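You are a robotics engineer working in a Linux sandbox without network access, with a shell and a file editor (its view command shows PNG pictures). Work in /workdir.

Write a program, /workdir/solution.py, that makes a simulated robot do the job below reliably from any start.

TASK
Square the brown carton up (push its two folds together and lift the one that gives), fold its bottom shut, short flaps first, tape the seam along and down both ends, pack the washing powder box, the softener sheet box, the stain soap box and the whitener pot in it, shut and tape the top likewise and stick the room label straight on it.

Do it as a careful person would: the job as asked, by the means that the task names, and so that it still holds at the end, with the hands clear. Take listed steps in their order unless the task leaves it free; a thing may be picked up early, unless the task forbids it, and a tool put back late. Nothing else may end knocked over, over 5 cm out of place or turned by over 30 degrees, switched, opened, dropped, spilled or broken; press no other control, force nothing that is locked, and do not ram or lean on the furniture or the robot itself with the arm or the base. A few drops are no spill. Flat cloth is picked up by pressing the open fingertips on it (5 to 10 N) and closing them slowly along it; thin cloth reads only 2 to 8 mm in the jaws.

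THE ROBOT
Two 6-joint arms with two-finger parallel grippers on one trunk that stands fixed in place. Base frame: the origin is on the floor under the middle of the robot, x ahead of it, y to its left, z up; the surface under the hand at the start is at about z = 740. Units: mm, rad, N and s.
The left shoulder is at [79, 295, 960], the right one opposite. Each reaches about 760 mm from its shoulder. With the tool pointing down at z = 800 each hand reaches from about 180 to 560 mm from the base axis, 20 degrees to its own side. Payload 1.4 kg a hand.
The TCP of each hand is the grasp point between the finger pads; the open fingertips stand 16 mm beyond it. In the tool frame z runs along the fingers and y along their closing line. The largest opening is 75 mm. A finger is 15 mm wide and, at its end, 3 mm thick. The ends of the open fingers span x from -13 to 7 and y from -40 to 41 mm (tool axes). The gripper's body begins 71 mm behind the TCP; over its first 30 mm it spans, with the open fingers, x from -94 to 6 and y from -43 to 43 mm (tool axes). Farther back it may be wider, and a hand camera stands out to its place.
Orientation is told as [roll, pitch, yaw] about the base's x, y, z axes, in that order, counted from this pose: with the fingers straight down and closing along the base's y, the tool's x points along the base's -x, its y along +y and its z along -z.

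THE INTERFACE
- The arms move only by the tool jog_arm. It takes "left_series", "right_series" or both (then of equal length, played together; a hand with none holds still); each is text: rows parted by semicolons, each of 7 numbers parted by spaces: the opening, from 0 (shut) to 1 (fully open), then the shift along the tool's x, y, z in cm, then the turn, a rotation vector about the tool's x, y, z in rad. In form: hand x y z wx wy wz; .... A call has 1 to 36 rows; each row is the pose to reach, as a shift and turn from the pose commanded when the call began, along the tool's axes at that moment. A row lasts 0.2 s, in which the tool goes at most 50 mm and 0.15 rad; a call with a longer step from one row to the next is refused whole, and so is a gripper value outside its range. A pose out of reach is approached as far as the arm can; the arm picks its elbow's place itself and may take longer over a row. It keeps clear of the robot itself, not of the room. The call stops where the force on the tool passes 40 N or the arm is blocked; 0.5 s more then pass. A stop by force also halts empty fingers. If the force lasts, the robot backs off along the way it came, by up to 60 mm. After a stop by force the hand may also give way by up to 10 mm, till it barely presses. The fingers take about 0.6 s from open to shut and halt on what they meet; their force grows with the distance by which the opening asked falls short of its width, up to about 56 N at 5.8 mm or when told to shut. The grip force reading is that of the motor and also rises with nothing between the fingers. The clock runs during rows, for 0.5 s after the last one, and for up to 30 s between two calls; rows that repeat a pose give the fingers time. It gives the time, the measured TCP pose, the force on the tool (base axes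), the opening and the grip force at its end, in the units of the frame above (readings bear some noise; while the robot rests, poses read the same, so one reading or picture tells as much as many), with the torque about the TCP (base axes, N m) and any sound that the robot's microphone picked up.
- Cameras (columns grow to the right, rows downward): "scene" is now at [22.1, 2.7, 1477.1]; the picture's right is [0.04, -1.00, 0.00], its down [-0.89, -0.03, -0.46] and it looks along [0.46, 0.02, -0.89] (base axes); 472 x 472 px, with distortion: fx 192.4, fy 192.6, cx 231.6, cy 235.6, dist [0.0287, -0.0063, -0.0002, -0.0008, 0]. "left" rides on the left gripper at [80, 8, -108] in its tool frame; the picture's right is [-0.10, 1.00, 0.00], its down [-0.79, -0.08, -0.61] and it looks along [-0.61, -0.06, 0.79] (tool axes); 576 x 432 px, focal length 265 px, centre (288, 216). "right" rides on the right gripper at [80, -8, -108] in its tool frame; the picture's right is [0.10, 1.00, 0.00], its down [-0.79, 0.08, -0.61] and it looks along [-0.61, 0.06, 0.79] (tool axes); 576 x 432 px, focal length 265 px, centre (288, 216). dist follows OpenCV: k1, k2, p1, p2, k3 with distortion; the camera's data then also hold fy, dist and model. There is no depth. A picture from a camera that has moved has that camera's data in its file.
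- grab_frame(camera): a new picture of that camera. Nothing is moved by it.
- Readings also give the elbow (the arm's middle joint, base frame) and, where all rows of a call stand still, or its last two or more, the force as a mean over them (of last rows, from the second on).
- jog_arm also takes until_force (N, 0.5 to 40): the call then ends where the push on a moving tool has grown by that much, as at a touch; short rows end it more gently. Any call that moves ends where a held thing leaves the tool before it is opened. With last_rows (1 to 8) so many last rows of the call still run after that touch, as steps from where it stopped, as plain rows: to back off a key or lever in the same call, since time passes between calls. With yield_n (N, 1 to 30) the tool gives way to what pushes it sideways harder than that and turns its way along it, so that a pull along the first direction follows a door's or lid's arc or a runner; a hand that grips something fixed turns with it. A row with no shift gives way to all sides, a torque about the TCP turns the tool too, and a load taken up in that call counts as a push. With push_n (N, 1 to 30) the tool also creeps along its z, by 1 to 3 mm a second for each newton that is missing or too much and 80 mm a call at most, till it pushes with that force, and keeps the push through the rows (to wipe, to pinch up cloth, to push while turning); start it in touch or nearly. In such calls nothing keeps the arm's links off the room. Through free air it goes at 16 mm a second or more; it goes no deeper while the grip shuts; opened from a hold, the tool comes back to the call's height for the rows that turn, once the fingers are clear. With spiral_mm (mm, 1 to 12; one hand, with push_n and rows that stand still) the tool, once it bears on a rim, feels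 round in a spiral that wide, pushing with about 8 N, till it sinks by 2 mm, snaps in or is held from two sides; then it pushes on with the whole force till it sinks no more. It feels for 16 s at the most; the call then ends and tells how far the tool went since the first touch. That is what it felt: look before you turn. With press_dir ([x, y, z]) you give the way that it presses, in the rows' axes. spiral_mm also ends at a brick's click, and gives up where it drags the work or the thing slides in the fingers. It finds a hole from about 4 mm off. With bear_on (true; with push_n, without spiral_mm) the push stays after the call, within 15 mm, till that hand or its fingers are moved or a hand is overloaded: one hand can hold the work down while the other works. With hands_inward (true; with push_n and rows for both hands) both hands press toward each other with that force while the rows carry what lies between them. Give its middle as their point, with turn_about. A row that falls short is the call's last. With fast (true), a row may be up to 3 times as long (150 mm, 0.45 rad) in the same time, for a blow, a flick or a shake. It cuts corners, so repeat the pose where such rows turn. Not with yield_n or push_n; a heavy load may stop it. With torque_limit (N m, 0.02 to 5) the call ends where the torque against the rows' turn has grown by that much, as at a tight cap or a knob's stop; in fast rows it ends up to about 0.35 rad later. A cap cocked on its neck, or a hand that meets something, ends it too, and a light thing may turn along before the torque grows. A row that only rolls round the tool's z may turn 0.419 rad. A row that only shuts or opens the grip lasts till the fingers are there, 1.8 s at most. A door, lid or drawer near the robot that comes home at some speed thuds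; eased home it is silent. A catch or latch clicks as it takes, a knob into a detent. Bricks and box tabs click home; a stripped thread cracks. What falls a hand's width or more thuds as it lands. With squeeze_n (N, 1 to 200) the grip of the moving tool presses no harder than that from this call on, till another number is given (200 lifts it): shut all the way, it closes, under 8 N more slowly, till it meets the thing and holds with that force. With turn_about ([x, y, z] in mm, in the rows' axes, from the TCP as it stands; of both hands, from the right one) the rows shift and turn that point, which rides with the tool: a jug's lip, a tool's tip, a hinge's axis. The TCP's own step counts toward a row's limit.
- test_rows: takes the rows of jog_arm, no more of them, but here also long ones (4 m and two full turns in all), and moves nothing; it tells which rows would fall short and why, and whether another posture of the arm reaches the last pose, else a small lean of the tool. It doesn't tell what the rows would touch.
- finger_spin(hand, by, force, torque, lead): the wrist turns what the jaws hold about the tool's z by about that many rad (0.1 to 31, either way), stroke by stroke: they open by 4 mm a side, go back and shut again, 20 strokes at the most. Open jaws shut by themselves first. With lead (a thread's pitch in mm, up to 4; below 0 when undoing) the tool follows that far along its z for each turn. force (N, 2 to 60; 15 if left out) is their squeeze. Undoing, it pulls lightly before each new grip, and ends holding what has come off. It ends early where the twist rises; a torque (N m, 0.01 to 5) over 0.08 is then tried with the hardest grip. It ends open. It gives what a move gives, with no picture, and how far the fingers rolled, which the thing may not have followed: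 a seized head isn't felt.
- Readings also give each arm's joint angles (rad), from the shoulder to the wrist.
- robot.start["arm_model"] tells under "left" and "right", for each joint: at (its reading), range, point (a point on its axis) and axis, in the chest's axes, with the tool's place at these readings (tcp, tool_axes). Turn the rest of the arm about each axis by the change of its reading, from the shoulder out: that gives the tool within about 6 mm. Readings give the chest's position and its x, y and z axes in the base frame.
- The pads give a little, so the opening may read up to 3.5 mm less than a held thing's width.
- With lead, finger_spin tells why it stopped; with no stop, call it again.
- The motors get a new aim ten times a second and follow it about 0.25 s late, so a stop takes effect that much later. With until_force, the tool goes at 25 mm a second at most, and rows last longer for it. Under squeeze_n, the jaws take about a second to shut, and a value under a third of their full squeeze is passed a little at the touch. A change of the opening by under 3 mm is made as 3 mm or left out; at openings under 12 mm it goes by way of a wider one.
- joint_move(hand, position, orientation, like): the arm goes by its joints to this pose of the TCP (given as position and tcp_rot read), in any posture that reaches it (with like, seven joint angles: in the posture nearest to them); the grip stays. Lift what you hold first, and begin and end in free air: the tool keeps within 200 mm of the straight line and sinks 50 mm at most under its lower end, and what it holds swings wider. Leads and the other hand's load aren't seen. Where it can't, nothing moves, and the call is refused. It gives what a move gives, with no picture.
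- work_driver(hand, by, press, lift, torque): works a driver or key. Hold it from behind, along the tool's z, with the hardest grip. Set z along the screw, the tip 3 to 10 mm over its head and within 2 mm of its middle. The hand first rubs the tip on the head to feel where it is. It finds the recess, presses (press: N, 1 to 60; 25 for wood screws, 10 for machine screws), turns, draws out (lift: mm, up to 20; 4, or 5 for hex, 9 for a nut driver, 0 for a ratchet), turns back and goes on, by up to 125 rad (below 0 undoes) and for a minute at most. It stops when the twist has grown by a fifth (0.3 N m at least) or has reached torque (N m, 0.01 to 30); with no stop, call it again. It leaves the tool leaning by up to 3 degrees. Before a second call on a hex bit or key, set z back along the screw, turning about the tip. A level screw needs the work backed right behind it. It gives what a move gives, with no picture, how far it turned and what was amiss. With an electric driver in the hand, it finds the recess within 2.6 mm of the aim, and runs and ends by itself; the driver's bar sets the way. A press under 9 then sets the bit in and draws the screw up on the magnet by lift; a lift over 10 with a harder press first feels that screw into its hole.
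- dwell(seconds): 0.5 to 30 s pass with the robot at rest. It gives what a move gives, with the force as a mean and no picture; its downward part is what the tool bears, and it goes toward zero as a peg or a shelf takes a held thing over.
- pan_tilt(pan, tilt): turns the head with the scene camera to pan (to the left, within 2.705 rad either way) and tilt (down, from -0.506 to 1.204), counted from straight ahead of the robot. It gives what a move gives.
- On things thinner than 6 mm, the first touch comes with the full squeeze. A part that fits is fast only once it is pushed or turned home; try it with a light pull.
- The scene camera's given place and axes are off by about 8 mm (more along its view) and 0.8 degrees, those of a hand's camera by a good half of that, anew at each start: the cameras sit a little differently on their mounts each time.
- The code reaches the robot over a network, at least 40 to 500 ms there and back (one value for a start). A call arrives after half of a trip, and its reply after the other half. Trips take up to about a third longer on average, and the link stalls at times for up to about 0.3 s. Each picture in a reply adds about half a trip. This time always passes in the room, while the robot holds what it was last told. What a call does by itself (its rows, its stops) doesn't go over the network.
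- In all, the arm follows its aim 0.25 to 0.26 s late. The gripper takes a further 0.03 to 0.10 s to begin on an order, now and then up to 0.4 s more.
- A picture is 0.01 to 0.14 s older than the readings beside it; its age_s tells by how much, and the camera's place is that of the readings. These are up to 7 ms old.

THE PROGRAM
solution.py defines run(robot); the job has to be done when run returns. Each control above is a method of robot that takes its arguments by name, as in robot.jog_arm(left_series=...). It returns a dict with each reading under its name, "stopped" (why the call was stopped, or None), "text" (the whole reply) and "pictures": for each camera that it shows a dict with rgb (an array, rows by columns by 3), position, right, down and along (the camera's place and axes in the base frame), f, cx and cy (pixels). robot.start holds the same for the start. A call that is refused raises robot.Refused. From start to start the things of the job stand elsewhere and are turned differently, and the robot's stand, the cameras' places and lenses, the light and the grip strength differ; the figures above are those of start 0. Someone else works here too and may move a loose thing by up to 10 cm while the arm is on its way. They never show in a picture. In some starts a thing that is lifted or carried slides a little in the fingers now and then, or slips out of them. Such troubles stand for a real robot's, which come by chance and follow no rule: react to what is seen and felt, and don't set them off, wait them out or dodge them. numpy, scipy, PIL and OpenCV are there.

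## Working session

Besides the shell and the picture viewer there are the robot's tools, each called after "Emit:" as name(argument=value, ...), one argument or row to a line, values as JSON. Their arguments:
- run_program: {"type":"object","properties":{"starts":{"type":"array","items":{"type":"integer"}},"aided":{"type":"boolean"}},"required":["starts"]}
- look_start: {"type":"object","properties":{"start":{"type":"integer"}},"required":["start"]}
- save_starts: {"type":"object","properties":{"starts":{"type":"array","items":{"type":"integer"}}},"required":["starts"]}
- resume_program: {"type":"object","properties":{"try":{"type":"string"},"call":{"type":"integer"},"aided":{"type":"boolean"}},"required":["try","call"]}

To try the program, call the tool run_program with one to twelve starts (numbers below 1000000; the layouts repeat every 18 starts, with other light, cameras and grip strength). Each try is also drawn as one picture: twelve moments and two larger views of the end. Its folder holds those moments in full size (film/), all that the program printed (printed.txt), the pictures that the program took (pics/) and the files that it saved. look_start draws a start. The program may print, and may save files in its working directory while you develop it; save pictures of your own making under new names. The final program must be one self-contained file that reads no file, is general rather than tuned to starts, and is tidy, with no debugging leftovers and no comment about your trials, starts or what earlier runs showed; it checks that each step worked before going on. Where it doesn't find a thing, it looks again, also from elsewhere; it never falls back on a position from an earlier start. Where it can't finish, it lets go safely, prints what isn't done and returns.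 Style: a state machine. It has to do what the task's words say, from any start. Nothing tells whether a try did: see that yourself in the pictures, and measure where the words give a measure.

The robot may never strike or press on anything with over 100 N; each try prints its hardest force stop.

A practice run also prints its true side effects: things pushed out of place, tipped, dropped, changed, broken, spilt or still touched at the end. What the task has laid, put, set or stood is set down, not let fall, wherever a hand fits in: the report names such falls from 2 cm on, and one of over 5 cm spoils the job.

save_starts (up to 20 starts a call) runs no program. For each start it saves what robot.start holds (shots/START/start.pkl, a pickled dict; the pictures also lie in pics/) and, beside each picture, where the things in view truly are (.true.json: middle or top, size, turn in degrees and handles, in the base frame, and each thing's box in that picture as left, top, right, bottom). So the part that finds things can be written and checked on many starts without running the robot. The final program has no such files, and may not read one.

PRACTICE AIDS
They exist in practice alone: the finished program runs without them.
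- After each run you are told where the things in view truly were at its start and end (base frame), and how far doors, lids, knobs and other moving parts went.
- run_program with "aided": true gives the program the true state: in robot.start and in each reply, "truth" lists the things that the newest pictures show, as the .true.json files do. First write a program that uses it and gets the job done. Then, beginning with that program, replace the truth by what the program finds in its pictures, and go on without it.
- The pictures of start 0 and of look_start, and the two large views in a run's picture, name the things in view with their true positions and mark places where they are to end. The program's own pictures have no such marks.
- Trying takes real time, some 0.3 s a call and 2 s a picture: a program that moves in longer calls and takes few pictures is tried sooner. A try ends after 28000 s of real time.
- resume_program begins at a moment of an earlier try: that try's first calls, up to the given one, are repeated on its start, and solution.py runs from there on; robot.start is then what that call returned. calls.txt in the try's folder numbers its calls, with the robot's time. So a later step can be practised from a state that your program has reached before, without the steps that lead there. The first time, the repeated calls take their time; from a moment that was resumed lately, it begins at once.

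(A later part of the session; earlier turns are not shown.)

```bash
cd /workdir && cat src/b_see.py src/c_rig.py
```

```text
# ---------------------------------------------------------------- pictures

# Colours are log(red / green) and log(blue / green), counted from the table's grey.
BROWN, RED, ORANGE = (0.21, -0.28), (0.78, -0.06), (0.56, -0.51)
BLUE, PINK, YELLOW, GREEN = (-0.4, 0.5), (0.45, 0.25), (0.17, -1.3), (-0.75, -0.52)
CARD_FACE = 'lit card'


class View:
    """A picture with its camera; hidden marks the pixels in which the robot sees itself."""

    def __init__(self, picture):
        self.rgb = picture['rgb'].astype(np.float32)
        self.position = vec(*picture['position'])
        self.axes = np.column_stack([picture['right'], picture['down'], picture['along']])
        self.focal = vec(picture['f'], picture.get('fy', picture['f']))
        self.middle = vec(picture['cx'], picture['cy'])
        self.dist = vec(*picture.get('dist', np.zeros(5)))
        self.hidden = np.zeros(self.rgb.shape[:2], np.uint8)
        self.white = np.full(3, 150.0)
        self.shares = {}

    def posed(self, position, axes):
        view = copy.copy(self)
        view.position, view.axes = position, axes
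        return view

    def nudged(self, by):
        """With the camera shifted (mm) and turned (mrad) along its own axes."""
        return self.posed(self.position + self.axes @ by[:3], self.axes @ from_rotvec(by[3:] / 1000))

    def depth(self, points):
        return (points - self.position) @ self.axes[:, 2]

    def project(self, points):
        local = (np.atleast_2d(points) - self.position) @ self.axes
        x, y = (local[:, :2] / np.maximum(local[:, 2:], 5)).T
        if self.dist.any():
            k1, k2, p1, p2, _ = self.dist
            r2 = np.minimum(x * x + y * y, 4)
            gain = 1 + k1 * r2 + k2 * r2 * r2
            x, y = (x * gain + 2 * p1 * x * y + p2 * (r2 + 2 * x * x),
                    y * gain + p1 * (r2 + 2 * y * y) + 2 * p2 * x * y)
        return self.middle + self.focal * np.column_stack([x, y])

    def on_level(self, pixels, z):
        """Where the rays through these pixels meet the height z."""
        flat = ((np.atleast_2d(pixels) - self.middle) / self.focal).reshape(-1, 1, 2)
        flat = cv2.undistortPoints(flat, np.eye(3), self.dist).reshape(-1, 2)
        rays = np.column_stack([flat, np.ones(len(flat))]) @ self.axes.T
        return self.position + rays * (z - self.position[2]) / np.minimum(rays[:, 2:], -1e-3)

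    def paint(self, faces):
        mask = np.zeros(self.hidden.shape, np.uint8)
        for face in faces:
            cv2.fillConvexPoly(mask, np.round(self.project(face) * 8).astype(np.int32), 1, shift=3)
        return mask

    def hide(self, solids, margin):
        for points in solids:
            points = points[self.depth(points) > 15]
            if len(points) > 2:
                cv2.fillConvexPoly(self.hidden, cv2.convexHull(self.project(points).astype(np.int32)), 1)
        self.hidden = cv2.dilate(self.hidden, np.ones((2 * margin + 1,) * 2, np.uint8))

    def sample(self, image, pixels, outside=0.0):
        return map_coordinates(image, [pixels[..., 1], pixels[..., 0]], order=1, cval=outside, output=np.float32)

    def sees(self, points):
        return (self.sample(self.hidden, self.project(points), 1) < 0.01) & (self.depth(points) > 15)

    def table_colours(self):
        points = grid(range(230, 700, 10), range(-450, 450, 10), [TABLE])
        pixels = self.project(points[self.sees(points)]).astype(int)
        return self.rgb[pixels[:, 1], pixels[:, 0]]

    def chroma(self):
        logs = np.log(self.rgb / self.white.astype(np.float32) + 0.05)
        return logs[..., ::2] - logs[..., 1:2]

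    def brightness(self):
        return (self.rgb / self.white.astype(np.float32)).mean(2)

    def share(self, colour):
        """How much of a colour each pixel has, from 0 to about 1."""
        if colour not in self.shares:
            if colour == CARD_FACE:
                share = self.share(BROWN) * np.minimum(self.brightness(), 1)
            else:
                chroma, strength = self.chroma(), norm(colour)
                along = chroma @ vec(*colour) / strength
                across = np.abs(chroma @ vec(-colour[1], colour[0])) / strength
                share = np.clip(along / strength, 0, 1) * np.clip(2 - across / (0.04 + 0.25 * np.abs(along)), 0, 1)
                if colour == BROWN:
                    share *= np.clip(6.5 - 3 * along / strength, 0, 1)
            self.shares[colour] = share.astype(np.float32)
        return self.shares[colour]

    def patches(self, colour, z, least):
        """The patches of a colour that cover at least so many mm2 at height z, as points on that level."""
        mask = ((self.share(colour) > 0.6) & (self.hidden == 0)).astype(np.uint8)
        count, labels, stats, _ = cv2.connectedComponentsWithStats(mask, connectivity=4)
        found = []
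        for label in np.nonzero(stats[1:, cv2.CC_STAT_AREA] >= 12)[0] + 1:
            points = self.on_level(np.argwhere(labels == label)[:, ::-1].astype(float), z)
            middle = points.mean(0)
            area = cv2.contourArea(cv2.convexHull(points[:, :2].astype(np.float32)))
            if area >= least and 120 < middle[0] < 800 and abs(middle[1]) < 650:
                found.append((area, points))
        return [points for _, points in sorted(found, key=lambda item: -item[0])]


def table_grey(views):
    """The colour that the bare table has in these pictures of one camera."""
    colours = np.vstack([view.table_colours() for view in views])
    colours = colours[(colours.mean(1) > 80) & (colours.mean(1) < 225)]
    chroma = np.log(colours[:, ::2] + 1) - np.log(colours[:, 1:2] + 1)
    centre = vec(-0.06, 0.03)
    for radius in (0.2, 0.15, 0.08, 0.05, 0.04):
        near = np.linalg.norm(chroma - centre, axis=1) < radius
        centre = chroma[near].mean(0)
    return np.median(colours[near], axis=0)


class Edges:
    """Points on the outline of some faces, each paired with the nearest edge of a colour in the picture."""

    def __init__(self, view, faces, colour, reach):
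        corners = view.project(np.vstack(faces))
        spots, first = [], 0
        for face in faces:
            for i in range(len(face)):
                a, b = first + i, first + (i + 1) % len(face)
                count = int(np.clip(norm(corners[b] - corners[a]) / 6, 1, 20))
                spots += [(a, b, (k + 0.5) / count) for k in range(count)]
            first += len(face)
        a, b, t = np.array(spots).T
        self.a, self.b, self.t = a.astype(int), b.astype(int), t[:, None]
        pixels = self.pixels(view, faces)
        normal = (corners[self.b] - corners[self.a])[:, ::-1] * (1, -1)
        normal /= np.linalg.norm(normal, axis=1, keepdims=True) + 1e-9
        painted = view.paint(faces)
        ahead, behind = (view.sample(painted, pixels + s * normal, 1) for s in (2, -2))
        normal *= np.sign(behind - ahead)[:, None]
        keep = (np.minimum(ahead, behind) < 0.05) & (np.maximum(ahead, behind) > 0.5)
        keep &= view.sample(view.hidden, pixels, 1) < 0.01
        self.expected = int(keep.sum())

        steps = np.arange(-reach - 2, reach + 2.1, 0.5)
        lines = pixels[:, None] + steps[:, None] * normal[:, None]
        fall = -2 * gaussian_filter1d(view.sample(view.share(colour), lines), 2, axis=1, order=1)
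        fall[view.sample(view.hidden, lines + 2 * normal[:, None], 1) > 0.01] = 0
        best = 3 + (fall * np.exp(-0.5 * (steps / reach) ** 2))[:, 3:-3].argmax(1)
        before, peak, after = (fall[np.arange(len(best)), best + k] for k in (-1, 0, 1))
        keep &= (peak > 0.07) & (peak >= before) & (peak >= after) & (before * after > 0)
        offset = steps[best] + 0.25 * (before - after) / np.minimum(before - 2 * peak + after, -1e-9)
        self.a, self.b, self.t, self.normal = self.a[keep], self.b[keep], self.t[keep], normal[keep]
        self.found = (pixels + offset[:, None] * normal)[keep]

    def pixels(self, view, faces):
        corners = np.vstack(faces)
        return view.project(corners[self.a] * (1 - self.t) + corners[self.b] * self.t)

    def misses(self, view, faces):
        return ((self.pixels(view, faces) - self.found) * self.normal).sum(1)


@dataclass
class Fit:
    x: np.ndarray
    matched: int
    expected: int

    def good(self, share=0.6, least=25):
        return self.matched >= max(least, share * self.expected)


def fit_outlines(scene, guess, spread, reaches, also=None):
    """Fit parameters x so that the outlines of scene(x), a list of (view, faces, colour), lie on the edges seen.

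    spread is how far x may be from the guess, reaches are the search widths (px) of the rounds, and also(x)
    may give further misses.
    """
    guess, spread = np.asarray(guess, float), np.asarray(spread, float)
    x = guess.copy()
    for reach in reaches:
        edges = [Edges(*item, reach) for item in scene(x)]

        def misses(values):
            parts = [e.misses(view, faces) for e, (view, faces, _) in zip(edges, scene(values))]
            return np.concatenate(parts + ([also(values)] if also else []))

        now = misses(x)
        slopes = np.column_stack([(misses(x + step) - now) * 100 for step in np.diag(spread) / 100])
        step, noise = np.zeros(len(x)), max(1.2, reach / 4)
        for _ in range(6):
            weights = 1 / (1 + ((now + slopes @ step) / noise) ** 2) / noise ** 2
            step = -np.linalg.solve(slopes.T @ (weights[:, None] * slopes) + np.eye(len(x)),
                                    slopes.T @ (weights * now) + (x - guess) / spread)
        x = x + step * spread
    return Fit(x, int((np.abs(misses(x)) < 1.6).sum()), sum(e.expected for e in edges))


def best_overlap(scene, candidates):
    """The candidate whose faces cover most of their colour and least else."""
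    def gain(x):
        total = 0.0
        for view, faces, colour in scene(x):
            inside = (view.paint(faces) > view.hidden)
            total += (view.share(colour)[inside] - 0.5).sum() / view.focal[0] ** 2
        return total
    return max(candidates, key=gain)


def fingertips(views):
    """The pixels of the two open fingertips, which stay dark in all pictures of one hand's camera."""
    brightest = np.max([view.rgb.mean(2) for view in views], axis=0)
    tips = []
    for left in (175, 321):
        window = brightest[150:225, left:left + 80]
        dark = window < (np.percentile(window, 70) + np.percentile(window, 4)) / 2
        labels = cv2.connectedComponents(dark.astype(np.uint8))[1]
        rows, columns = np.nonzero(labels == np.bincount(labels[-1], dark[-1]).argmax())
        tips.append((left + columns[rows <= rows.min() + 3].mean(), 150 + rows.min()))
    return np.array(tips)


# ---------------------------------------------------------------- shapes

LONG, SHORT, HEIGHT, FLAP, CARD = 220.0, 150.0, 96.0, 75.0, 3.3
NEAR, FAR, RIGHT, LEFT = range(4)


def placed(faces, origin, R):
    return [origin + face @ R.T for face in faces]


def strip(half, y0, z0, y1, z1):
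    return np.array([(-half, y0, z0), (half, y0, z0), (half, y1, z1), (-half, y1, z1)])


FLAT_TOP = [strip(120, 182.5, 7.5, 36, 12.5), strip(123.5, 36, 12.5, -184, 12.5)]


def flat_faces(x, y, yaw):
    """The upper side of the flat carton; its short wall lies on the left."""
    return placed(FLAT_TOP, vec(x, y, TABLE), rz(yaw))


@dataclass
class Carton:
    """The opened carton: x runs along its long walls, z along the tube, and the flaps count from straight."""
    centre: np.ndarray
    R: np.ndarray
    corner: float = 90.0
    upper: tuple = (0, 0, 0, 0)
    lower: tuple = (0, 0, 0, 0)

    @property
    def yaw(self):
        return heading(self.R[:, 0])

    def at(self, x, y, z):
        return self.centre + self.R @ vec(x, y, z)

    def wall(self, index):
        """The middle of a wall, its outward normal and its half length along it, in the carton's axes."""
        along = vec(sin(self.corner), cos(self.corner), 0)
        sign = 1 if index in (FAR, LEFT) else -1
        if index in (NEAR, FAR):
            return sign * along * LONG / 2, sign * EX, EY * SHORT / 2
        return sign * EY * SHORT / 2, sign * np.cross(UP, along), along * LONG / 2

    def faces(self):
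        faces = []
        for index in range(4):
            middle, normal, half = self.wall(index)
            rise = UP * HEIGHT / 2
            middle = middle + normal * CARD / 2
            faces.append(np.array([middle - half - rise, middle + half - rise, middle + half + rise,
                                   middle - half + rise]))
            for sign, angle in ((1, self.upper[index]), (-1, self.lower[index])):
                hinge = middle + sign * (rise + UP * CARD * sin(angle) * (index in (RIGHT, LEFT)))
                end = hinge + FLAP * (sign * UP * cos(angle) - normal * sin(angle))
                faces.append(np.array([hinge - half, hinge + half, end + half, end - half]))
        return placed(faces, self.centre, self.R)

    def panels(self):
        blocks = []
        for a, b, _, d in self.faces():
            R = np.column_stack([unit(b - a), unit(d - a), unit(np.cross(b - a, d - a))])
            blocks.append(Block((b + d) / 2, R, vec(norm(b - a) / 2, norm(d - a) / 2, 1)))
        return blocks

    def bulk(self):
        points = (np.vstack(self.faces()) - self.centre) @ self.R
        low, high = points.min(0), points.max(0)
        return Block(self.centre + self.R @ (low + high) / 2, self.R, (high - low) / 2)

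    def flap_point(self, index, inward, up, along=0):
        """A point given from the middle of an upper flap's hinge; along counts to the left or ahead."""
        middle, normal, half = self.wall(index)
        return self.at(*(middle - normal * (inward + CARD / 2) + UP * (HEIGHT / 2 + up) + unit(half) * along))

    def flap_push(self, index, inward, up):
        """The direction that turns an upper flap shut at that point."""
        return self.R @ unit(-self.wall(index)[1] * up - UP * max(inward, 0))


# ---------------------------------------------------------------- the robot

ROW_SHIFT, ROW_TURN, ROWS_PER_CALL = 48.0, 0.145, 36
HEAD_TILT = 1.1
ARM_MARGIN = 35


class Rig:
    """Moves both arms in true coordinates and takes pictures with the true camera poses."""

    def __init__(self, robot):
        self.robot = robot
        self.left, self.right = Arm('left', 1, robot.start), Arm('right', -1, robot.start)
        self.arms = {'left': self.left, 'right': self.right}
        self.scene_error = np.zeros(6)
        self.whites = {}
        self.fixed = [PLATFORM, MAST]
        self.heard = []
        self.unsure = set()

    def call(self, control, **arguments):
        try:
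            reply = getattr(self.robot, control)(**arguments)
        except self.robot.Refused as refusal:
            raise Trouble(f'{control} was refused: {refusal}')
        if 'left_position' in reply:
            for arm in self.arms.values():
                arm.read(reply)
        self.heard += [line for line in reply['text'].split('\n') if line.startswith('heard')]
        return reply

    def wait(self, seconds):
        self.call('dwell', seconds=seconds)

    def move(self, pace=40, rows=1, hold=1, **aims):
        """Go straight from aim to aim, by at most pace mm a row and in at least so many rows for each."""
        aims = {name: way if isinstance(way, list) else [way] for name, way in aims.items()}
        last = {name: self.arms[name].aim for name in aims}
        steps = []
        for targets in zip(*aims.values()):
            targets = {name: replace(aim, gap=last[name].gap) if aim.gap is None else aim
                       for name, aim in zip(aims, targets)}
            count = max([rows] + [int(np.ceil(max(norm(aim.p - last[name].p) / pace,
                                                  norm(to_rotvec(last[name].R.T @ aim.R)) / 0.12)))
                                  for name, aim in targets.items()])
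            steps += [{name: last[name].towards(aim, (k + 1) / count) for name, aim in targets.items()}
                      for k in range(count)]
            last = targets
        self.play(steps + steps[-1:] * hold)

    def play(self, steps):
        """Send steps, each a dict of aims, as rows."""
        for step in steps:
            for name, aim in step.items():
                if joints_for(self.arms[name].side, aim.p, aim.R)[1] < -0.12:
                    raise Trouble(f'the {name} hand cannot reach {np.round(aim.p)}')
        for _ in range(8):
            steps = self.send(steps)
            if not steps:
                return
        raise Trouble('the arms keep stopping')

    def send(self, steps):
        """Play steps and give back those that are left after a harmless stop."""
        arms = [self.arms[name] for name in steps[0]]
        rows, last = [], [Aim(*arm.sent) for arm in arms]
        for index, step in enumerate(steps):
            poses = [Aim(*arm.command(step[arm.name]), step[arm.name].gap) for arm in arms]
            count = int(max(max(norm(b.p - a.p) / ROW_SHIFT, norm(to_rotvec(a.R.T @ b.R)) / ROW_TURN)
                            for a, b in zip(last, poses))) + 1
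            rows += [(index, [a.towards(b, (k + 1) / count) for a, b in zip(last, poses)]) for k in range(count)]
            last = poses
        for first in range(0, len(rows), ROWS_PER_CALL):
            part = rows[first:first + ROWS_PER_CALL]
            series = {}
            for i, arm in enumerate(arms):
                p, R = arm.sent
                series[arm.name + '_series'] = '; '.join(
                    ' '.join(f'{value:.5f}' for value in (min(1, poses[i].gap / OPEN), *((poses[i].p - p) @ R / 10),
                                                          *to_rotvec(R.T @ poses[i].R))) for _, poses in part)
            reply = self.call('jog_arm', **series)
            for arm, pose in zip(arms, part[-1][1]):
                arm.sent, arm.aim = (pose.p, pose.R), steps[part[-1][0]][arm.name]
            if 'out of reach' in reply['text']:
                self.unsure.update(arm.name for arm in arms)
            if reply['stopped']:
                for arm in arms:
                    arm.start_afresh(arm.aim.gap)
                    self.unsure.add(arm.name)
                if 'left the tool' not in reply['text']:
                    raise Trouble(f'the arm was stopped: {reply["stopped"]}')
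                row = int(reply['text'].split('stopped in row ')[1].split()[0].strip(':;,'))
                return steps[part[min(row, len(part)) - 1][0]:]
        return []

    def follow(self, point=TIP, rows=2, repeats=0, gain=0.6, limit=30, **aims):
        """Go through aims one call each, making up for the distance by which a point of each hand lags."""
        extra = {name: np.zeros(3) for name in aims}
        stations = list(zip(*aims.values()))
        for index, targets in enumerate(stations + stations[-1:] * repeats):
            self.move(rows=rows, hold=0, **{name: aim.shifted(extra[name]) for name, aim in zip(aims, targets)})
            worst = 0
            for name, aim in zip(aims, targets):
                lag = aim.at(point) - self.arms[name].now().at(point)
                extra[name] = np.clip(extra[name] + gain * lag, -limit, limit)
                worst = max(worst, norm(lag))
            if index >= len(stations) - 1 and worst < 3:
                break

    def resync(self, arm):
        """Make sure which pose the robot takes as commanded."""
        self.call('joint_move', hand=arm.name, position=arm.told[0].tolist(), orientation=arm.told[1].tolist(),
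                  like=np.insert(arm.q, 2, 0).tolist())
        self.unsure.discard(arm.name)

    def route(self, arm, stations, count):
        """Aims along straight lines in joint angles."""
        angles = np.array([joints_for(arm.side, aim.p, aim.R)[0] for aim in stations])
        way = np.r_[0, np.cumsum(np.abs(np.diff(angles, axis=0) * (2.5, 2.5, 2, 1, 1, 1)).max(1) + 1e-6)]
        count = count or max(2, int(way[-1] / 0.11) + 1)
        return [Aim(*chain(arm.side, vec(*(np.interp(s, way, column) for column in angles.T)))[2:], stations[-1].gap)
                for s in np.linspace(0, way[-1], count + 1)[1:]]

    def plan(self, goals, blocks):
        """Routes that keep clear of the blocks and of the other arm, and by how much they fall short of that."""
        blocks = self.fixed + blocks
        starts = {name: arm.aim.slack() for name, arm in self.arms.items()}

        def rooms(step):
            poses = {**starts, **step}
            apart = ball_gap(*(self.arms[name].balls(poses[name]) for name in poses)) - ARM_MARGIN
            return [apart] + [self.arms[name].room(aim, blocks) for name, aim in step.items()]

        needed = np.minimum(25, np.minimum(rooms({name: starts[name] for name in goals}), rooms(goals)) - 4)
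        best = None
        for rise, fall, aside in ((0, 0, 0), (70, 0, 0), (0, 70, 0), (70, 70, 0), (60, 60, 110), (140, 140, 0),
                                  (120, 120, 200), (0, 120, 200), (120, 0, 200)):
            stations = {}
            for name, goal in goals.items():
                out = EY * self.arms[name].side * aside
                stations[name] = [starts[name], starts[name].shifted(UP * rise + out * (rise > 0)),
                                  goal.shifted(UP * fall + out * (fall > 0)), goal]
            count = max(len(self.route(self.arms[name], way, 0)) for name, way in stations.items())
            routes = {name: self.route(self.arms[name], way, count) for name, way in stations.items()}
            spare = min((rooms(dict(zip(routes, step))) - needed).min() for step in zip(*routes.values()))
            if best is None or spare > best[0]:
                best = spare, routes
            if spare >= 0:
                break
        return best

    def travel(self, blocks, **goals):
        """Bring hands through free air to their goals."""
        for name in self.unsure & set(goals):
            arm = self.arms[name]
            arm.start_afresh(arm.aim.gap)
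            self.resync(arm)
        spare, routes = self.plan(goals, blocks)
        if spare < -12 and len(goals) > 1:
            for name in sorted(goals, key=lambda n: -self.plan({n: goals[n]}, blocks)[0]):
                self.travel(blocks, **{name: goals[name]})
        elif spare < -20:
            raise Trouble(f'no free way for the {list(goals)[0]} hand')
        else:
            self.move(pace=45, **routes)

    def snap(self, camera):
        """A picture as the robot gives it, with the robot's own parts marked."""
        view = View(self.call('grab_frame', camera=camera)['pictures'][camera])
        if camera == 'scene':
            seen = view.nudged(self.scene_error)
        else:
            arm = self.arms[camera]
            _, _, p, R = chain(arm.side, arm.q)
            view.angles = arm.q - PLAY * arm.way
            view.mounted = (view.position - p) @ R, R.T @ view.axes
            seen = self.hand_view(arm, view, arm.offset, arm.mount)
        solids = [grid(np.linspace(-100, 150, 6), np.linspace(-425, 425, 30), (860, 890))]
        for arm in self.arms.values():
            now = arm.now()
            solids += arm.hand_parts(now)[:4 if arm.name == camera else 5]
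            for link in arm.link_balls(now).reshape(3, 7, 4)[:0 if arm.name == camera else 3]:
                solids.append((link[:, None, :3] + link[:, None, 3:] * grid(*[(-0.8, 0.8)] * 3)).reshape(-1, 3))
        seen.hide(solids, 2 if camera == 'scene' else 6)
        seen.white = self.whites.get(camera, seen.white)
        return seen

    @staticmethod
    def hand_view(arm, view, offset, mount):
        _, _, p, R = chain(arm.side, view.angles + offset)
        return view.posed(p + R @ view.mounted[0], R @ view.mounted[1]).nudged(mount)

    @staticmethod
    def looking(arm, target, R, distance, angle=17):
        """The aim that shows a target to the hand's camera, clear of the fingers."""
        return put(target, R, OPEN, point=arm.camera() + distance * vec(-sin(angle), 0, cos(angle)))

    def parked(self, name):
        side = self.arms[name].side
        return Aim(vec(230, 480 * side, 1000), tool(0, 0, 40 * side))
```

```bash
cd /workdir && cat src/d_job.py src/z_run.py
```

```text
# ---------------------------------------------------------------- the job

FOLD = (LONG + SHORT) / 2 - 1
STANDING = TABLE + FLAP + HEIGHT / 2
CREASE_LEAN = {NEAR: 24, FAR: 14}
SEEN_TIPS = np.array([(4.3, -39.1, 16), (4.3, 39.1, 16)])


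class Job:
    """The steps of the job. Each step checks its result and returns the step that comes next."""

    def __init__(self, robot):
        self.rig = Rig(robot)
        self.left, self.right = self.rig.left, self.rig.right
        self.flat = None
        self.carton = None
        self.busy = np.zeros((0, 2))
        self.spot = None
        self.pinched_at = 20
        self.tries = Counter()

    # ------------------------------------------------------------ getting ready

    def blocks(self):
        return [LOW_THINGS] + ([self.carton.bulk()] if self.carton else [])

    def park(self, *names):
        self.rig.travel(self.blocks(), **{name: replace(self.rig.parked(name), gap=self.rig.arms[name].aim.gap)
                                          for name in names or self.rig.arms})

    def get_ready(self):
        self.rig.call('pan_tilt', pan=0, tilt=HEAD_TILT)
        self.rig.unsure.update(self.rig.arms)
        self.park()
        view = self.rig.snap('scene')
        self.rig.whites['scene'] = view.white = table_grey([view])
        self.flat = self.find_flat(view)
        return self.calibrate

    def find_flat(self, view):
        """Where the flat carton lies: x, y and yaw."""
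        def scene(x):
            return [(view, flat_faces(*x), CARD_FACE)]

        def slots(x):
            lines = grid([*range(-112, -55, 6), *range(58, 115, 6)], range(27, 44, 2), [12]) @ rz(x[2]).T
            light = view.sample(view.brightness(), view.project(lines + (x[0], x[1], TABLE))).reshape(-1, 9)
            return np.median(np.ptp(light, axis=1))

        for points in view.patches(BROWN, TABLE + 12, 35000)[:3]:
            (x, y), (a, b), angle = cv2.minAreaRect(points[:, :2].astype(np.float32))
            around = grid((-30, -15, 0, 15), (-15, 0, 15), (-6, 0, 6)) + (x, y, wrap(angle + 90 * (a > b), 180))
            fit = fit_outlines(scene, best_overlap(scene, around), (20, 20, 6), (8, 5, 3, 3))
            if fit.good(0.45, 14):
                turned = np.r_[fit.x[:2], wrap(fit.x[2] + 180)]
                return turned if slots(turned) > 1.5 * slots(fit.x) else fit.x
        raise Trouble('the flat carton is not to be seen')

    def calibration_aims(self, arm, count=7):
        """Poses that show the flat carton from very different postures."""
        middle = vec(*self.flat[:2], TABLE)
        aims = [self.rig.looking(arm, middle, pointing(-arm.side * azimuth, dip, roll), distance)
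                for azimuth, dip, roll, distance in grid((0, 35, 70, 100), (30, 50, 70), (-80, -40, 0, 40, 80),
                                                         (320, 400))]
        aims = [aim for aim in aims if arm.room(aim, self.rig.fixed + self.blocks()) > 30
                and PLATFORM.distance(np.linspace(aim.at(arm.camera()), middle - 70 * EX, 20)).min() > 15]
        angles = np.array([joints_for(arm.side, aim.p, aim.R)[0] for aim in aims]) * (2, 2, 2, 1, 1, 0.6)
        apart = np.linalg.norm(angles[:, None] - angles, axis=2)
        chosen = [int(apart.sum(1).argmin())]
        while len(chosen) < count:
            chosen.append(int(apart[chosen].min(0).argmax()))
        order = min(itertools.permutations(chosen), key=lambda way: apart[way[:-1], way[1:]].sum())
        return [aims[i] for i in order]

    def calibrate(self):
        """Find the errors of the joints and the cameras from pictures of the flat carton."""
        rig, views, tips = self.rig, {}, {}
        for name, arm in rig.arms.items():
            views[name], lags = [], []
            for aim in self.calibration_aims(arm):
                rig.travel(self.blocks(), **{name: aim})
                views[name].append(rig.snap(name))
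                lags.append((joints_for(arm.side, *arm.sent)[0] - arm.q) * arm.way)
            self.park(name)
            arm.friction = np.clip((np.median(lags, axis=0) * 3 + FRICTION) / 4, 0.6 * FRICTION, 1.4 * FRICTION)
            rig.whites[name], tips[name] = table_grey(views[name]), fingertips(views[name])
            for view in views[name]:
                view.white = rig.whites[name]
        above = rig.snap('scene')
        before, self.flat = self.flat, self.find_flat(above)
        if np.abs(self.flat - before).max() > 3:
            raise Trouble('the carton was moved')

        def scene(x):
            faces = flat_faces(*x[:3])
            items = [(above.nudged(x[3:9]), faces, CARD_FACE)]
            for (name, arm), own in zip(rig.arms.items(), x[9:].reshape(2, 12)):
                items += [(rig.hand_view(arm, view, own[:6] / 1000, own[6:]), faces, CARD_FACE)
                          for view in views[name]]
            return items

        def tip_misses(x):
            misses = [views[name][0].posed(*views[name][0].mounted).nudged(own[6:]).project(SEEN_TIPS) - tips[name]
                      for name, own in zip(rig.arms, x[9:].reshape(2, 12))]
            return np.tile(np.ravel(misses), 8)

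        spread = np.r_[20, 20, 5, 4, 4, 6, 8, 8, 8, ([25] * 6 + [2.5, 2.5, 4, 5, 5, 5]) * 2]
        fit = fit_outlines(scene, np.r_[self.flat, np.zeros(30)], spread, (45, 35, 25, 18, 12, 8, 5, 3, 3), tip_misses)
        if not fit.good(0.55):
            raise Trouble('the pictures of the carton do not agree')
        self.flat, rig.scene_error = fit.x[:3], fit.x[3:9]
        for arm, own in zip(rig.arms.values(), fit.x[9:].reshape(2, 12)):
            arm.offset, arm.mount = own[:6] / 1000, own[6:]
            arm.aim = replace(arm.now(), gap=arm.aim.gap)
        self.map_table(above.nudged(rig.scene_error))
        return self.place_flat

    def map_table(self, view):
        """Note where the table is taken up by other things than the carton, and where the board leans."""
        light = cv2.GaussianBlur(np.log(view.brightness() + 0.05), (0, 0), 0.7)
        marked = np.hypot(*np.gradient(light)) > 0.045
        marked |= np.linalg.norm(cv2.GaussianBlur(view.chroma(), (0, 0), 1.2), axis=2) > 0.13
        ignored = cv2.dilate(view.paint(flat_faces(*self.flat)), np.ones((13, 13), np.uint8))
        marked &= cv2.dilate(view.hidden | ignored, np.ones((3, 3), np.uint8)) == 0
        _, labels, stats, _ = cv2.connectedComponentsWithStats(marked.astype(np.uint8))
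        marked &= stats[labels, cv2.CC_STAT_AREA] > 20
        points = view.on_level(np.argwhere(marked)[:, ::-1].astype(float), TABLE)[:, :2]
        self.busy = points[(np.abs(points - (480, 0)) < (320, 550)).all(1)]
        ahead = self.busy[(self.busy[:, 0] > 480) & (np.abs(self.busy[:, 1] + 60) < 120), 0]
        if len(ahead):
            foot = vec(np.percentile(ahead, 2), -60, TABLE)
            self.rig.fixed = [PLATFORM, MAST, Block(foot + ry(40) @ vec(40, 0, 160), ry(40), vec(40, 270, 170))]

    def free_place(self, wish, leeway, areas):
        """The place nearest to the wish around which these areas (least x and y, greatest x and y) are bare."""
        def cost(place):
            off = self.busy - place
            return norm(place - wish) + sum(np.maximum(0, np.c_[off - area[:2], area[2:] - off].min(1)).sum()
                                            for area in np.array(areas))
        return min(grid(*(np.arange(-way, way + 1, 10) for way in leeway)) + wish, key=cost)

    # ------------------------------------------------------------ squaring the carton

    def place_flat(self):
        """Slide the flat carton under two fingertips to where there is room to open it."""
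        goal = self.free_place(vec(400, -60), (10, 90), [(-135, -200, 135, 200), (-45, -275, 40, 235)])
        self.spot = vec(*self.free_place(vec(400, -35), (20, 40), [(-135, -100, 135, 100)]), TABLE)
        for _ in range(10):
            x, y, yaw = self.flat
            if np.abs(goal - (x, y)).max() < 12 and abs(yaw) < 3:
                return self.open_carton
            turn, start = float(np.clip(-yaw, -28, 28)), vec(x, y, TABLE)
            ahead = float(np.clip((400 - x) / 2, -35, 55))

            def tips(t, height, press=0):
                aims = {}
                for name, arm in self.rig.arms.items():
                    first = start + rz(-turn / 2) @ vec(ahead, arm.side * 100, 0)
                    last = vec(*goal, TABLE) + rz(turn / 2) @ vec(ahead, arm.side * 100, 0)
                    force = press * (0.5 * (t > 0) * unit(last - first) - UP)
                    R = tool(0, -10, turn * (t - 0.5) - arm.side * 10)
                    aims[name] = put(first + (last - first) * t + UP * height, R, CLOSED, force)
                return aims

            self.rig.travel(self.blocks(), **tips(0, 100))
            self.rig.move(**tips(0, 25))
            self.rig.move(rows=3, **tips(0, 11, 6))
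            self.rig.move(pace=15, rows=2, hold=2, **tips(1, 11, 6))
            self.rig.move(rows=2, hold=0, **tips(1, 14))
            self.rig.move(rows=3, hold=0, **tips(1, 100))
            self.stand_back()
            self.flat = self.find_flat(self.rig.snap('scene'))
        raise Trouble('the flat carton does not slide')

    def stand_back(self, *names):
        """Take hands out of the view from above."""
        goals = {}
        for name in names or self.rig.arms:
            arm = self.rig.arms[name]
            goals[name] = Aim(vec(370, self.spot[1] + arm.side * 290, 960), tool(0, -15, -10 * arm.side))
        self.rig.travel(self.blocks(), **goals)

    def open_carton(self):
        """Push the two folds together, lift the left one and bring it up until the tube stands on a short wall.

        The right fold rests a little above the table. It gives most easily to a fingertip's edge at its middle,
        so one right finger stands on the table and holds the other at that height.
        """
        rig, Y = self.rig, rz(self.flat[2])
        side, middle = Y[:, 1], vec(*self.flat[:2], TABLE)
        jaws, tilt = ((17, 23), (14, 23), (CLOSED, 5), (21, 23))[self.tries['opening'] % 4]
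        self.tries['opening'] += 1

        def at(y, z, x=-20):
            return middle + Y @ vec(x, y, z)

        def lifter(out, height, force=(0, 0, 0)):
            return put(at(FOLD + out - height ** 2 / 440, height), Y @ tool(-30), 40, force, finger(40))

        def pusher(out, height, force=(0, 0, 0)):
            return put(at(-FOLD - 3 - out, height + jaws * sin(tilt)), Y @ ry(-6) @ tool(tilt), jaws, force,
                       finger(jaws))

        def tips():
            return [arm.now().at(finger(arm.width)) for arm in (self.left, self.right)]

        def outs():
            return (tips()[0] - middle) @ side - FOLD, (middle - tips()[1]) @ side - FOLD - 3

        def squeeze(push, height):
            flex = 0.3 * (push - 7)
            rig.move(rows=2, left=lifter(left_out - flex, height, push * (UP * (height - 20) / 370 - side)),
                     right=pusher(right_out - flex, floor, push * (side - 0.1 * UP)))
            if sum(outs()) < left_out + right_out - 20 - 2 * flex:
                raise Trouble('a finger slipped over its fold')

        def raised(corner, push, shift=0.0, lift=0.0, lean=5.0):
            foot = at(-FOLD - 4 + shift + lift * cos(corner), lift)
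            top = at(-FOLD + SHORT + shift + LONG * cos(corner), 2 + LONG * sin(corner), -20 * ramp(corner, 90, 45))
            grip = top - (2 + 14 * ramp(corner, 45, 95)) * (side * cos(corner) + UP * sin(corner))
            along, k, early = unit(foot - top), ramp(corner, 18, 90), ramp(corner, 40, 18)
            wide, narrow = 40 + 26 * ramp(corner, 45, 80), CLOSED + (jaws - CLOSED) * early
            lean += (tilt - 5) * early
            return dict(left=put(grip + 2 * side * ramp(corner, 45, 95), Y @ ry(-25 * k) @ tool(-30), wide,
                                 push * along, finger(wide)),
                        right=put(foot + UP * narrow * sin(lean), Y @ ry(-6 - 4 * k) @ tool(lean), narrow,
                                  -push * (along @ side) * side + (2 if lift else -2) * UP, finger(narrow)))

        rig.travel(self.blocks(), left=lifter(20, 100), right=pusher(20, 100))
        rig.move(left=lifter(14, 25), right=pusher(16, 25))
        rig.move(rows=3, left=lifter(12, 0, -3 * UP), right=pusher(14, 0, -3 * UP))
        floor = tips()[1][2] - TABLE - jaws * sin(tilt)
        if max(floor, tips()[0][2] - TABLE) > 5:
            raise Trouble('a finger did not get down to the table')
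        for _ in range(2):
            left_out, right_out = outs()
            slack = max(0, left_out + right_out + 6) / 2
            rig.move(rows=4, left=lifter(left_out - slack, 0, -7 * side - 2.5 * UP),
                     right=pusher(right_out - slack, 0, 7 * side - 2.5 * UP))
        left_out, right_out = outs()
        if left_out + right_out < -30:
            raise Trouble('a finger slipped over its fold')
        for push, height in ((10, 14), (14, 26), (21, 30)):
            squeeze(push, height)
        while push < 30 and max(norm(arm.force) for arm in rig.arms.values()) < (27 if tilt > 5 else 33):
            push, height = push + 3, height + 1.5
            squeeze(push, height)
        squeeze(push - 4, 48)
        squeeze(16, 62)
        middle = middle + side * (left_out - right_out) / 2
        for corner, push in ((20, 12), (25, 8), (35, 6), (45, 4)):
            rig.move(rows=3, **raised(corner, push))
        if not 320 < norm(np.subtract(*tips())) < 359 + left_out + right_out:
            for height in (110, 70, 30, 6):
                rig.move(rows=3, left=lifter(height ** 2 / 1100, height, -4 * side))
            raise Trouble('the fold did not give')
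        rig.move(rows=3, **raised(56, 3))
        rig.move(rows=3, **raised(64, 1))
        rig.move(rows=3, **raised(66, 1, -5, 26, 12))
        if tips()[1][2] < TABLE + floor + 13:
            rig.move(rows=2, **raised(66, 0, -5, 38, 12))
        shift = self.spot[1] + 135 - middle[1]
        for station in ((72, 1, shift / 2, 26, 25), (80, 1, shift, 26, 35), (89, 1, shift, 24, 45),
                        (97, 1, shift, 22, 50)):
            rig.move(rows=3, pace=20, hold=0, **raised(*station))

        top = at(-FOLD + SHORT + shift + LONG * cos(97) - 50, 3 + LONG * sin(97), 0)
        rig.move(rows=4, left=put(top, Y @ ry(-25) @ tool(-20), 66, -7 * UP, finger(66, -1)))
        rig.move(rows=3, right=[self.right.aim.shifted(-40 * side + 15 * UP).slack(),
                                self.right.aim.shifted(-100 * side + 130 * UP).slack()])
        self.carton = Carton(at(-FOLD + SHORT / 2 + shift + LONG / 2 * cos(99), 2 + LONG / 2 * sin(99), 0),
                             Y @ ry(-90), 99)
        return self.stand_up

    def see_carton(self, views, prior, spread=(25, 25, 10, 0.01), around=((0, 0, 0, 0),), also=None):
        """The carton that fits the pictures best among those that differ from the prior in x, y, yaw and corner."""
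        def shape(x):
            return replace(prior, centre=prior.centre + vec(x[0], x[1], 0), R=rz(x[2]) @ prior.R,
                           corner=prior.corner + x[3])

        def scene(x):
            return [(view, shape(x).faces(), BROWN) for view in views]

        fit = fit_outlines(scene, best_overlap(scene, np.array(around, float)), spread, (10, 7, 5, 3, 3))
        return shape(fit.x), fit

    def flap_pinch(self, carton, gap, back=0.0, tilt=0.0):
        """The right hand's slanting hold on the upper far flap."""
        up = vec(sin(tilt), 0, cos(tilt))
        R = carton.R @ frame(EY * sin(55) - up * cos(55), -EY * cos(55) - up * sin(55))
        place = carton.flap_point(FAR, -47 * sin(0.7 * tilt), 47 * cos(0.7 * tilt), self.pinched_at)
        return put(place + carton.R @ up * back, R, gap, point=vec(0, 0, 10))

    def stand_up(self):
        """Take the tube by a short bottom flap and turn it so that its bottom is up."""
        rig = self.rig
        tube, _ = self.see_carton([rig.snap('scene')], self.carton, (8, 12, 4, 5),
                                  grid([0], range(-40, 41, 10), [0], range(-10, 16, 5)))
        self.carton, self.pinched_at = tube, 20
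        rig.travel([LOW_THINGS] + tube.panels(), right=self.flap_pinch(tube, 60, 75, 22))
        rig.move(pace=15, right=self.flap_pinch(tube, 60, 0, 22))
        rig.move(rows=5, right=self.flap_pinch(tube, PINCH, 0, 22))
        if self.right.width < 1.6:
            raise Trouble('the right hand missed the flap')
        top = self.left.aim.slack()
        rig.move(rows=3, hold=0, left=[top.shifted(8 * UP), top.shifted(vec(0, 25, 40)), top.shifted(vec(0, 200, 40))])

        hanging = Carton(vec(self.spot[0] - 20, self.spot[1], STANDING + 35), LEVEL, 60)
        way = []
        for t in np.linspace(0, 1, 13)[1:]:
            centre = tube.centre + (hanging.centre - tube.centre) * t + UP * 40 * sin(180 * t) ** 0.6
            R = rz(heading(tube.R[:, 1]) * (1 - t) - 90 * (1 - t)) @ ry(90 * t - 90)
            way.append(self.flap_pinch(Carton(centre, R, tube.corner + (60 - tube.corner) * t), PINCH, 0,
                                       22 - 14 * ramp(t, 0, 0.35)))
        rig.move(right=way)
        self.carton = hanging
        return self.square_up

    def square_up(self):
        """Bend the hanging tube far past square with a finger inside, so that it springs back to square."""
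        rig, tube = self.rig, self.carton
        seen, _ = self.see_carton([rig.snap('scene')], tube, (10, 20, 4, 15),
                                  grid([0], range(-60, 61, 15), [0], (-12, 0, 12, 24)))
        self.pinched_at += (tube.flap_point(FAR, 0, 0) - seen.flap_point(FAR, 0, 0))[1]

        def bent(corner):
            return replace(tube, corner=corner)

        def inside(corner, inward, up=45):
            return put(bent(corner).flap_point(LEFT, inward, up, -60), pointing(-50, 52, 30), CLOSED)

        rig.move(pace=20, right=self.flap_pinch(tube, PINCH, 0, 8))
        rig.travel(self.blocks(), left=inside(60, 55, 115))
        rig.move(rows=3, hold=0, left=inside(60, 55))
        corners = (60, 75, 90, 105, 120, 135, 145, 153)
        rig.move(pace=20, left=[inside(c, 9) for c in corners],
                 right=[self.flap_pinch(bent(c), PINCH, 0, 8) for c in corners])
        rig.wait(3)
        corners = (140, 120, 100, 88)
        rig.move(pace=25, left=[inside(c, 9 + 40 * ramp(c, 120, 88)) for c in corners],
                 right=[self.flap_pinch(bent(c), PINCH, 0, 8) for c in corners])
        rig.move(left=[inside(88, 49, 115), inside(88, -130, 115)], hold=0)
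        self.carton = Carton(self.spot + UP * (STANDING - TABLE), LEVEL)
        rig.move(pace=20, right=[self.flap_pinch(self.carton, PINCH, 0, 8).shifted(25 * UP),
                                 self.flap_pinch(self.carton, PINCH, 0, 0)])
        self.carton, fit = self.see_carton([rig.snap('scene')], self.carton, (15, 25, 5, 15),
                                           grid([0], (-15, 0, 15), [0], (-15, 0, 15)))
        return self.fold_short_flaps

    # ------------------------------------------------------------ folding flaps

    def over_flap(self, index, inward, up, gap, lean, tilt=6, force=0):
        """One finger at a point over a short flap, the other one towards the outside of the wall."""
        carton, side = self.carton, 1 if index == NEAR else -1
        R = carton.R @ ry(-lean) @ rx(-side * tilt) @ tool(0, 0, -90 * side)
        return put(carton.flap_point(index, inward, up, (42 - 0.5 * max(0, tilt - 6)) * side), R, gap,
                   force * carton.flap_push(index, inward, up), finger(gap))

    def crease(self, index):
        """The end of the fold of a short flap: the jaws squeeze it towards its wall, so that it stays level."""
        return [self.over_flap(index, inward, up, gap, CREASE_LEAN[index], 6, force) for inward, up, gap, force in
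                ((53, 0, OPEN, 4), (51, -18, OPEN, 5), (46, -35, OPEN, 5), (36, -36, 55, 3), (27, -36, 40, 1),
                 (20, -36, 28, 0))]

    @staticmethod
    def resisting(arm, way):
        """Aims that keep a hand where it is against the other hand's level push along a way."""
        place = arm.now().at(TIP)
        return [put(place, arm.aim.R, arm.aim.gap, -aim.load[:3] * (1, 1, 0)) for aim in way]

    def fold_short_flaps(self):
        """Fold the near flap while the right hand holds the far one, then the far one while the left hand holds."""
        rig, carton = self.rig, self.carton
        hold = self.right.aim.slack()
        rig.travel([LOW_THINGS] + carton.panels(), left=self.over_flap(NEAR, -35, 62, OPEN, 35))
        way = [self.over_flap(NEAR, inward, up, OPEN, lean, 6, force) for inward, up, lean, force in
               ((-8, 58, 35, 0), (8, 57, 33, 2), (20, 54, 31, 3), (32, 47, 29, 4), (43, 34, 27, 4), (50, 17, 25, 4))]
        way += self.crease(NEAR)
        rig.follow(left=way, right=self.resisting(self.right, way), repeats=1)
        rig.wait(1)
        rig.move(rows=3, right=replace(hold, gap=30))
        rig.move(right=[self.flap_pinch(carton, 30).shifted(-75 * hold.R[:, 2]),
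                        self.over_flap(FAR, -30, 92, 14, 15, 48), self.over_flap(FAR, -28, 58, 14, 15, 35)])
        way = [self.over_flap(FAR, *station) for station in
               ((-12, 58, 14, 15, 35, 0), (5, 57, 14, 15, 33, 2), (20, 54, 14, 15, 30, 3), (32, 47, 14, 15, 25, 4),
                (43, 34, 14, 15, 18, 4), (50, 17, 45, 15, 11, 4))]
        way += self.crease(FAR)
        rig.follow(right=way, left=self.resisting(self.left, way), repeats=1)
        rig.wait(3)
        ends = dict(left=NEAR, right=FAR)
        rig.move(rows=4, **{name: self.over_flap(index, 46, -35, OPEN, CREASE_LEAN[index])
                            for name, index in ends.items()})
        rig.move(pace=25, hold=0, **{name: [self.over_flap(index, 53, 25, OPEN, CREASE_LEAN[index]),
                                            self.over_flap(index, 70, 95, OPEN, CREASE_LEAN[index] + 3, 42)]
                                     for name, index in ends.items()})
        self.carton = replace(carton, upper=(88, 88, 0, 0))
        self.stand_back()
        self.carton, fit = self.see_carton([rig.snap('scene')], self.carton, (20, 20, 10, 8))
        return self.fold_long_flaps

    def fold_long_flaps(self):
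        """Push both long flaps shut with a fingertip each."""
        rig, carton = self.rig, self.carton

        def tips(*stations):
            return {name: [put(carton.flap_point(index, inward, up),
                               pointing(carton.yaw / 2 - 75 * rig.arms[name].side, 18 + 12 * ramp(inward, 0, 50)),
                               CLOSED, force * carton.flap_push(index, inward, up)) for inward, up, force in stations]
                    for name, index in (('left', LEFT), ('right', RIGHT))}

        rig.travel(self.blocks(), **{name: way[0] for name, way in tips((-35, 62, 0)).items()})
        rig.follow(**tips((-12, 58, 0), (0, 58, 1), (12, 56, 2), (24, 51, 4), (36, 41, 5), (45, 30, 5), (51, 16, 5),
                          (53, 4, 5)), repeats=1)
        rig.wait(3)
        rig.move(hold=0, **tips((40, 42, 0), (-20, 90, 0)))
        self.carton = replace(carton, upper=(90, 90, 52, 52))
        self.stand_back()
        self.carton, fit = self.see_carton([rig.snap('scene')], self.carton, (20, 20, 10, 4))
        return None


def run(robot):
    job = Job(robot)
    step = job.get_ready
    while step:
        step = step()
```

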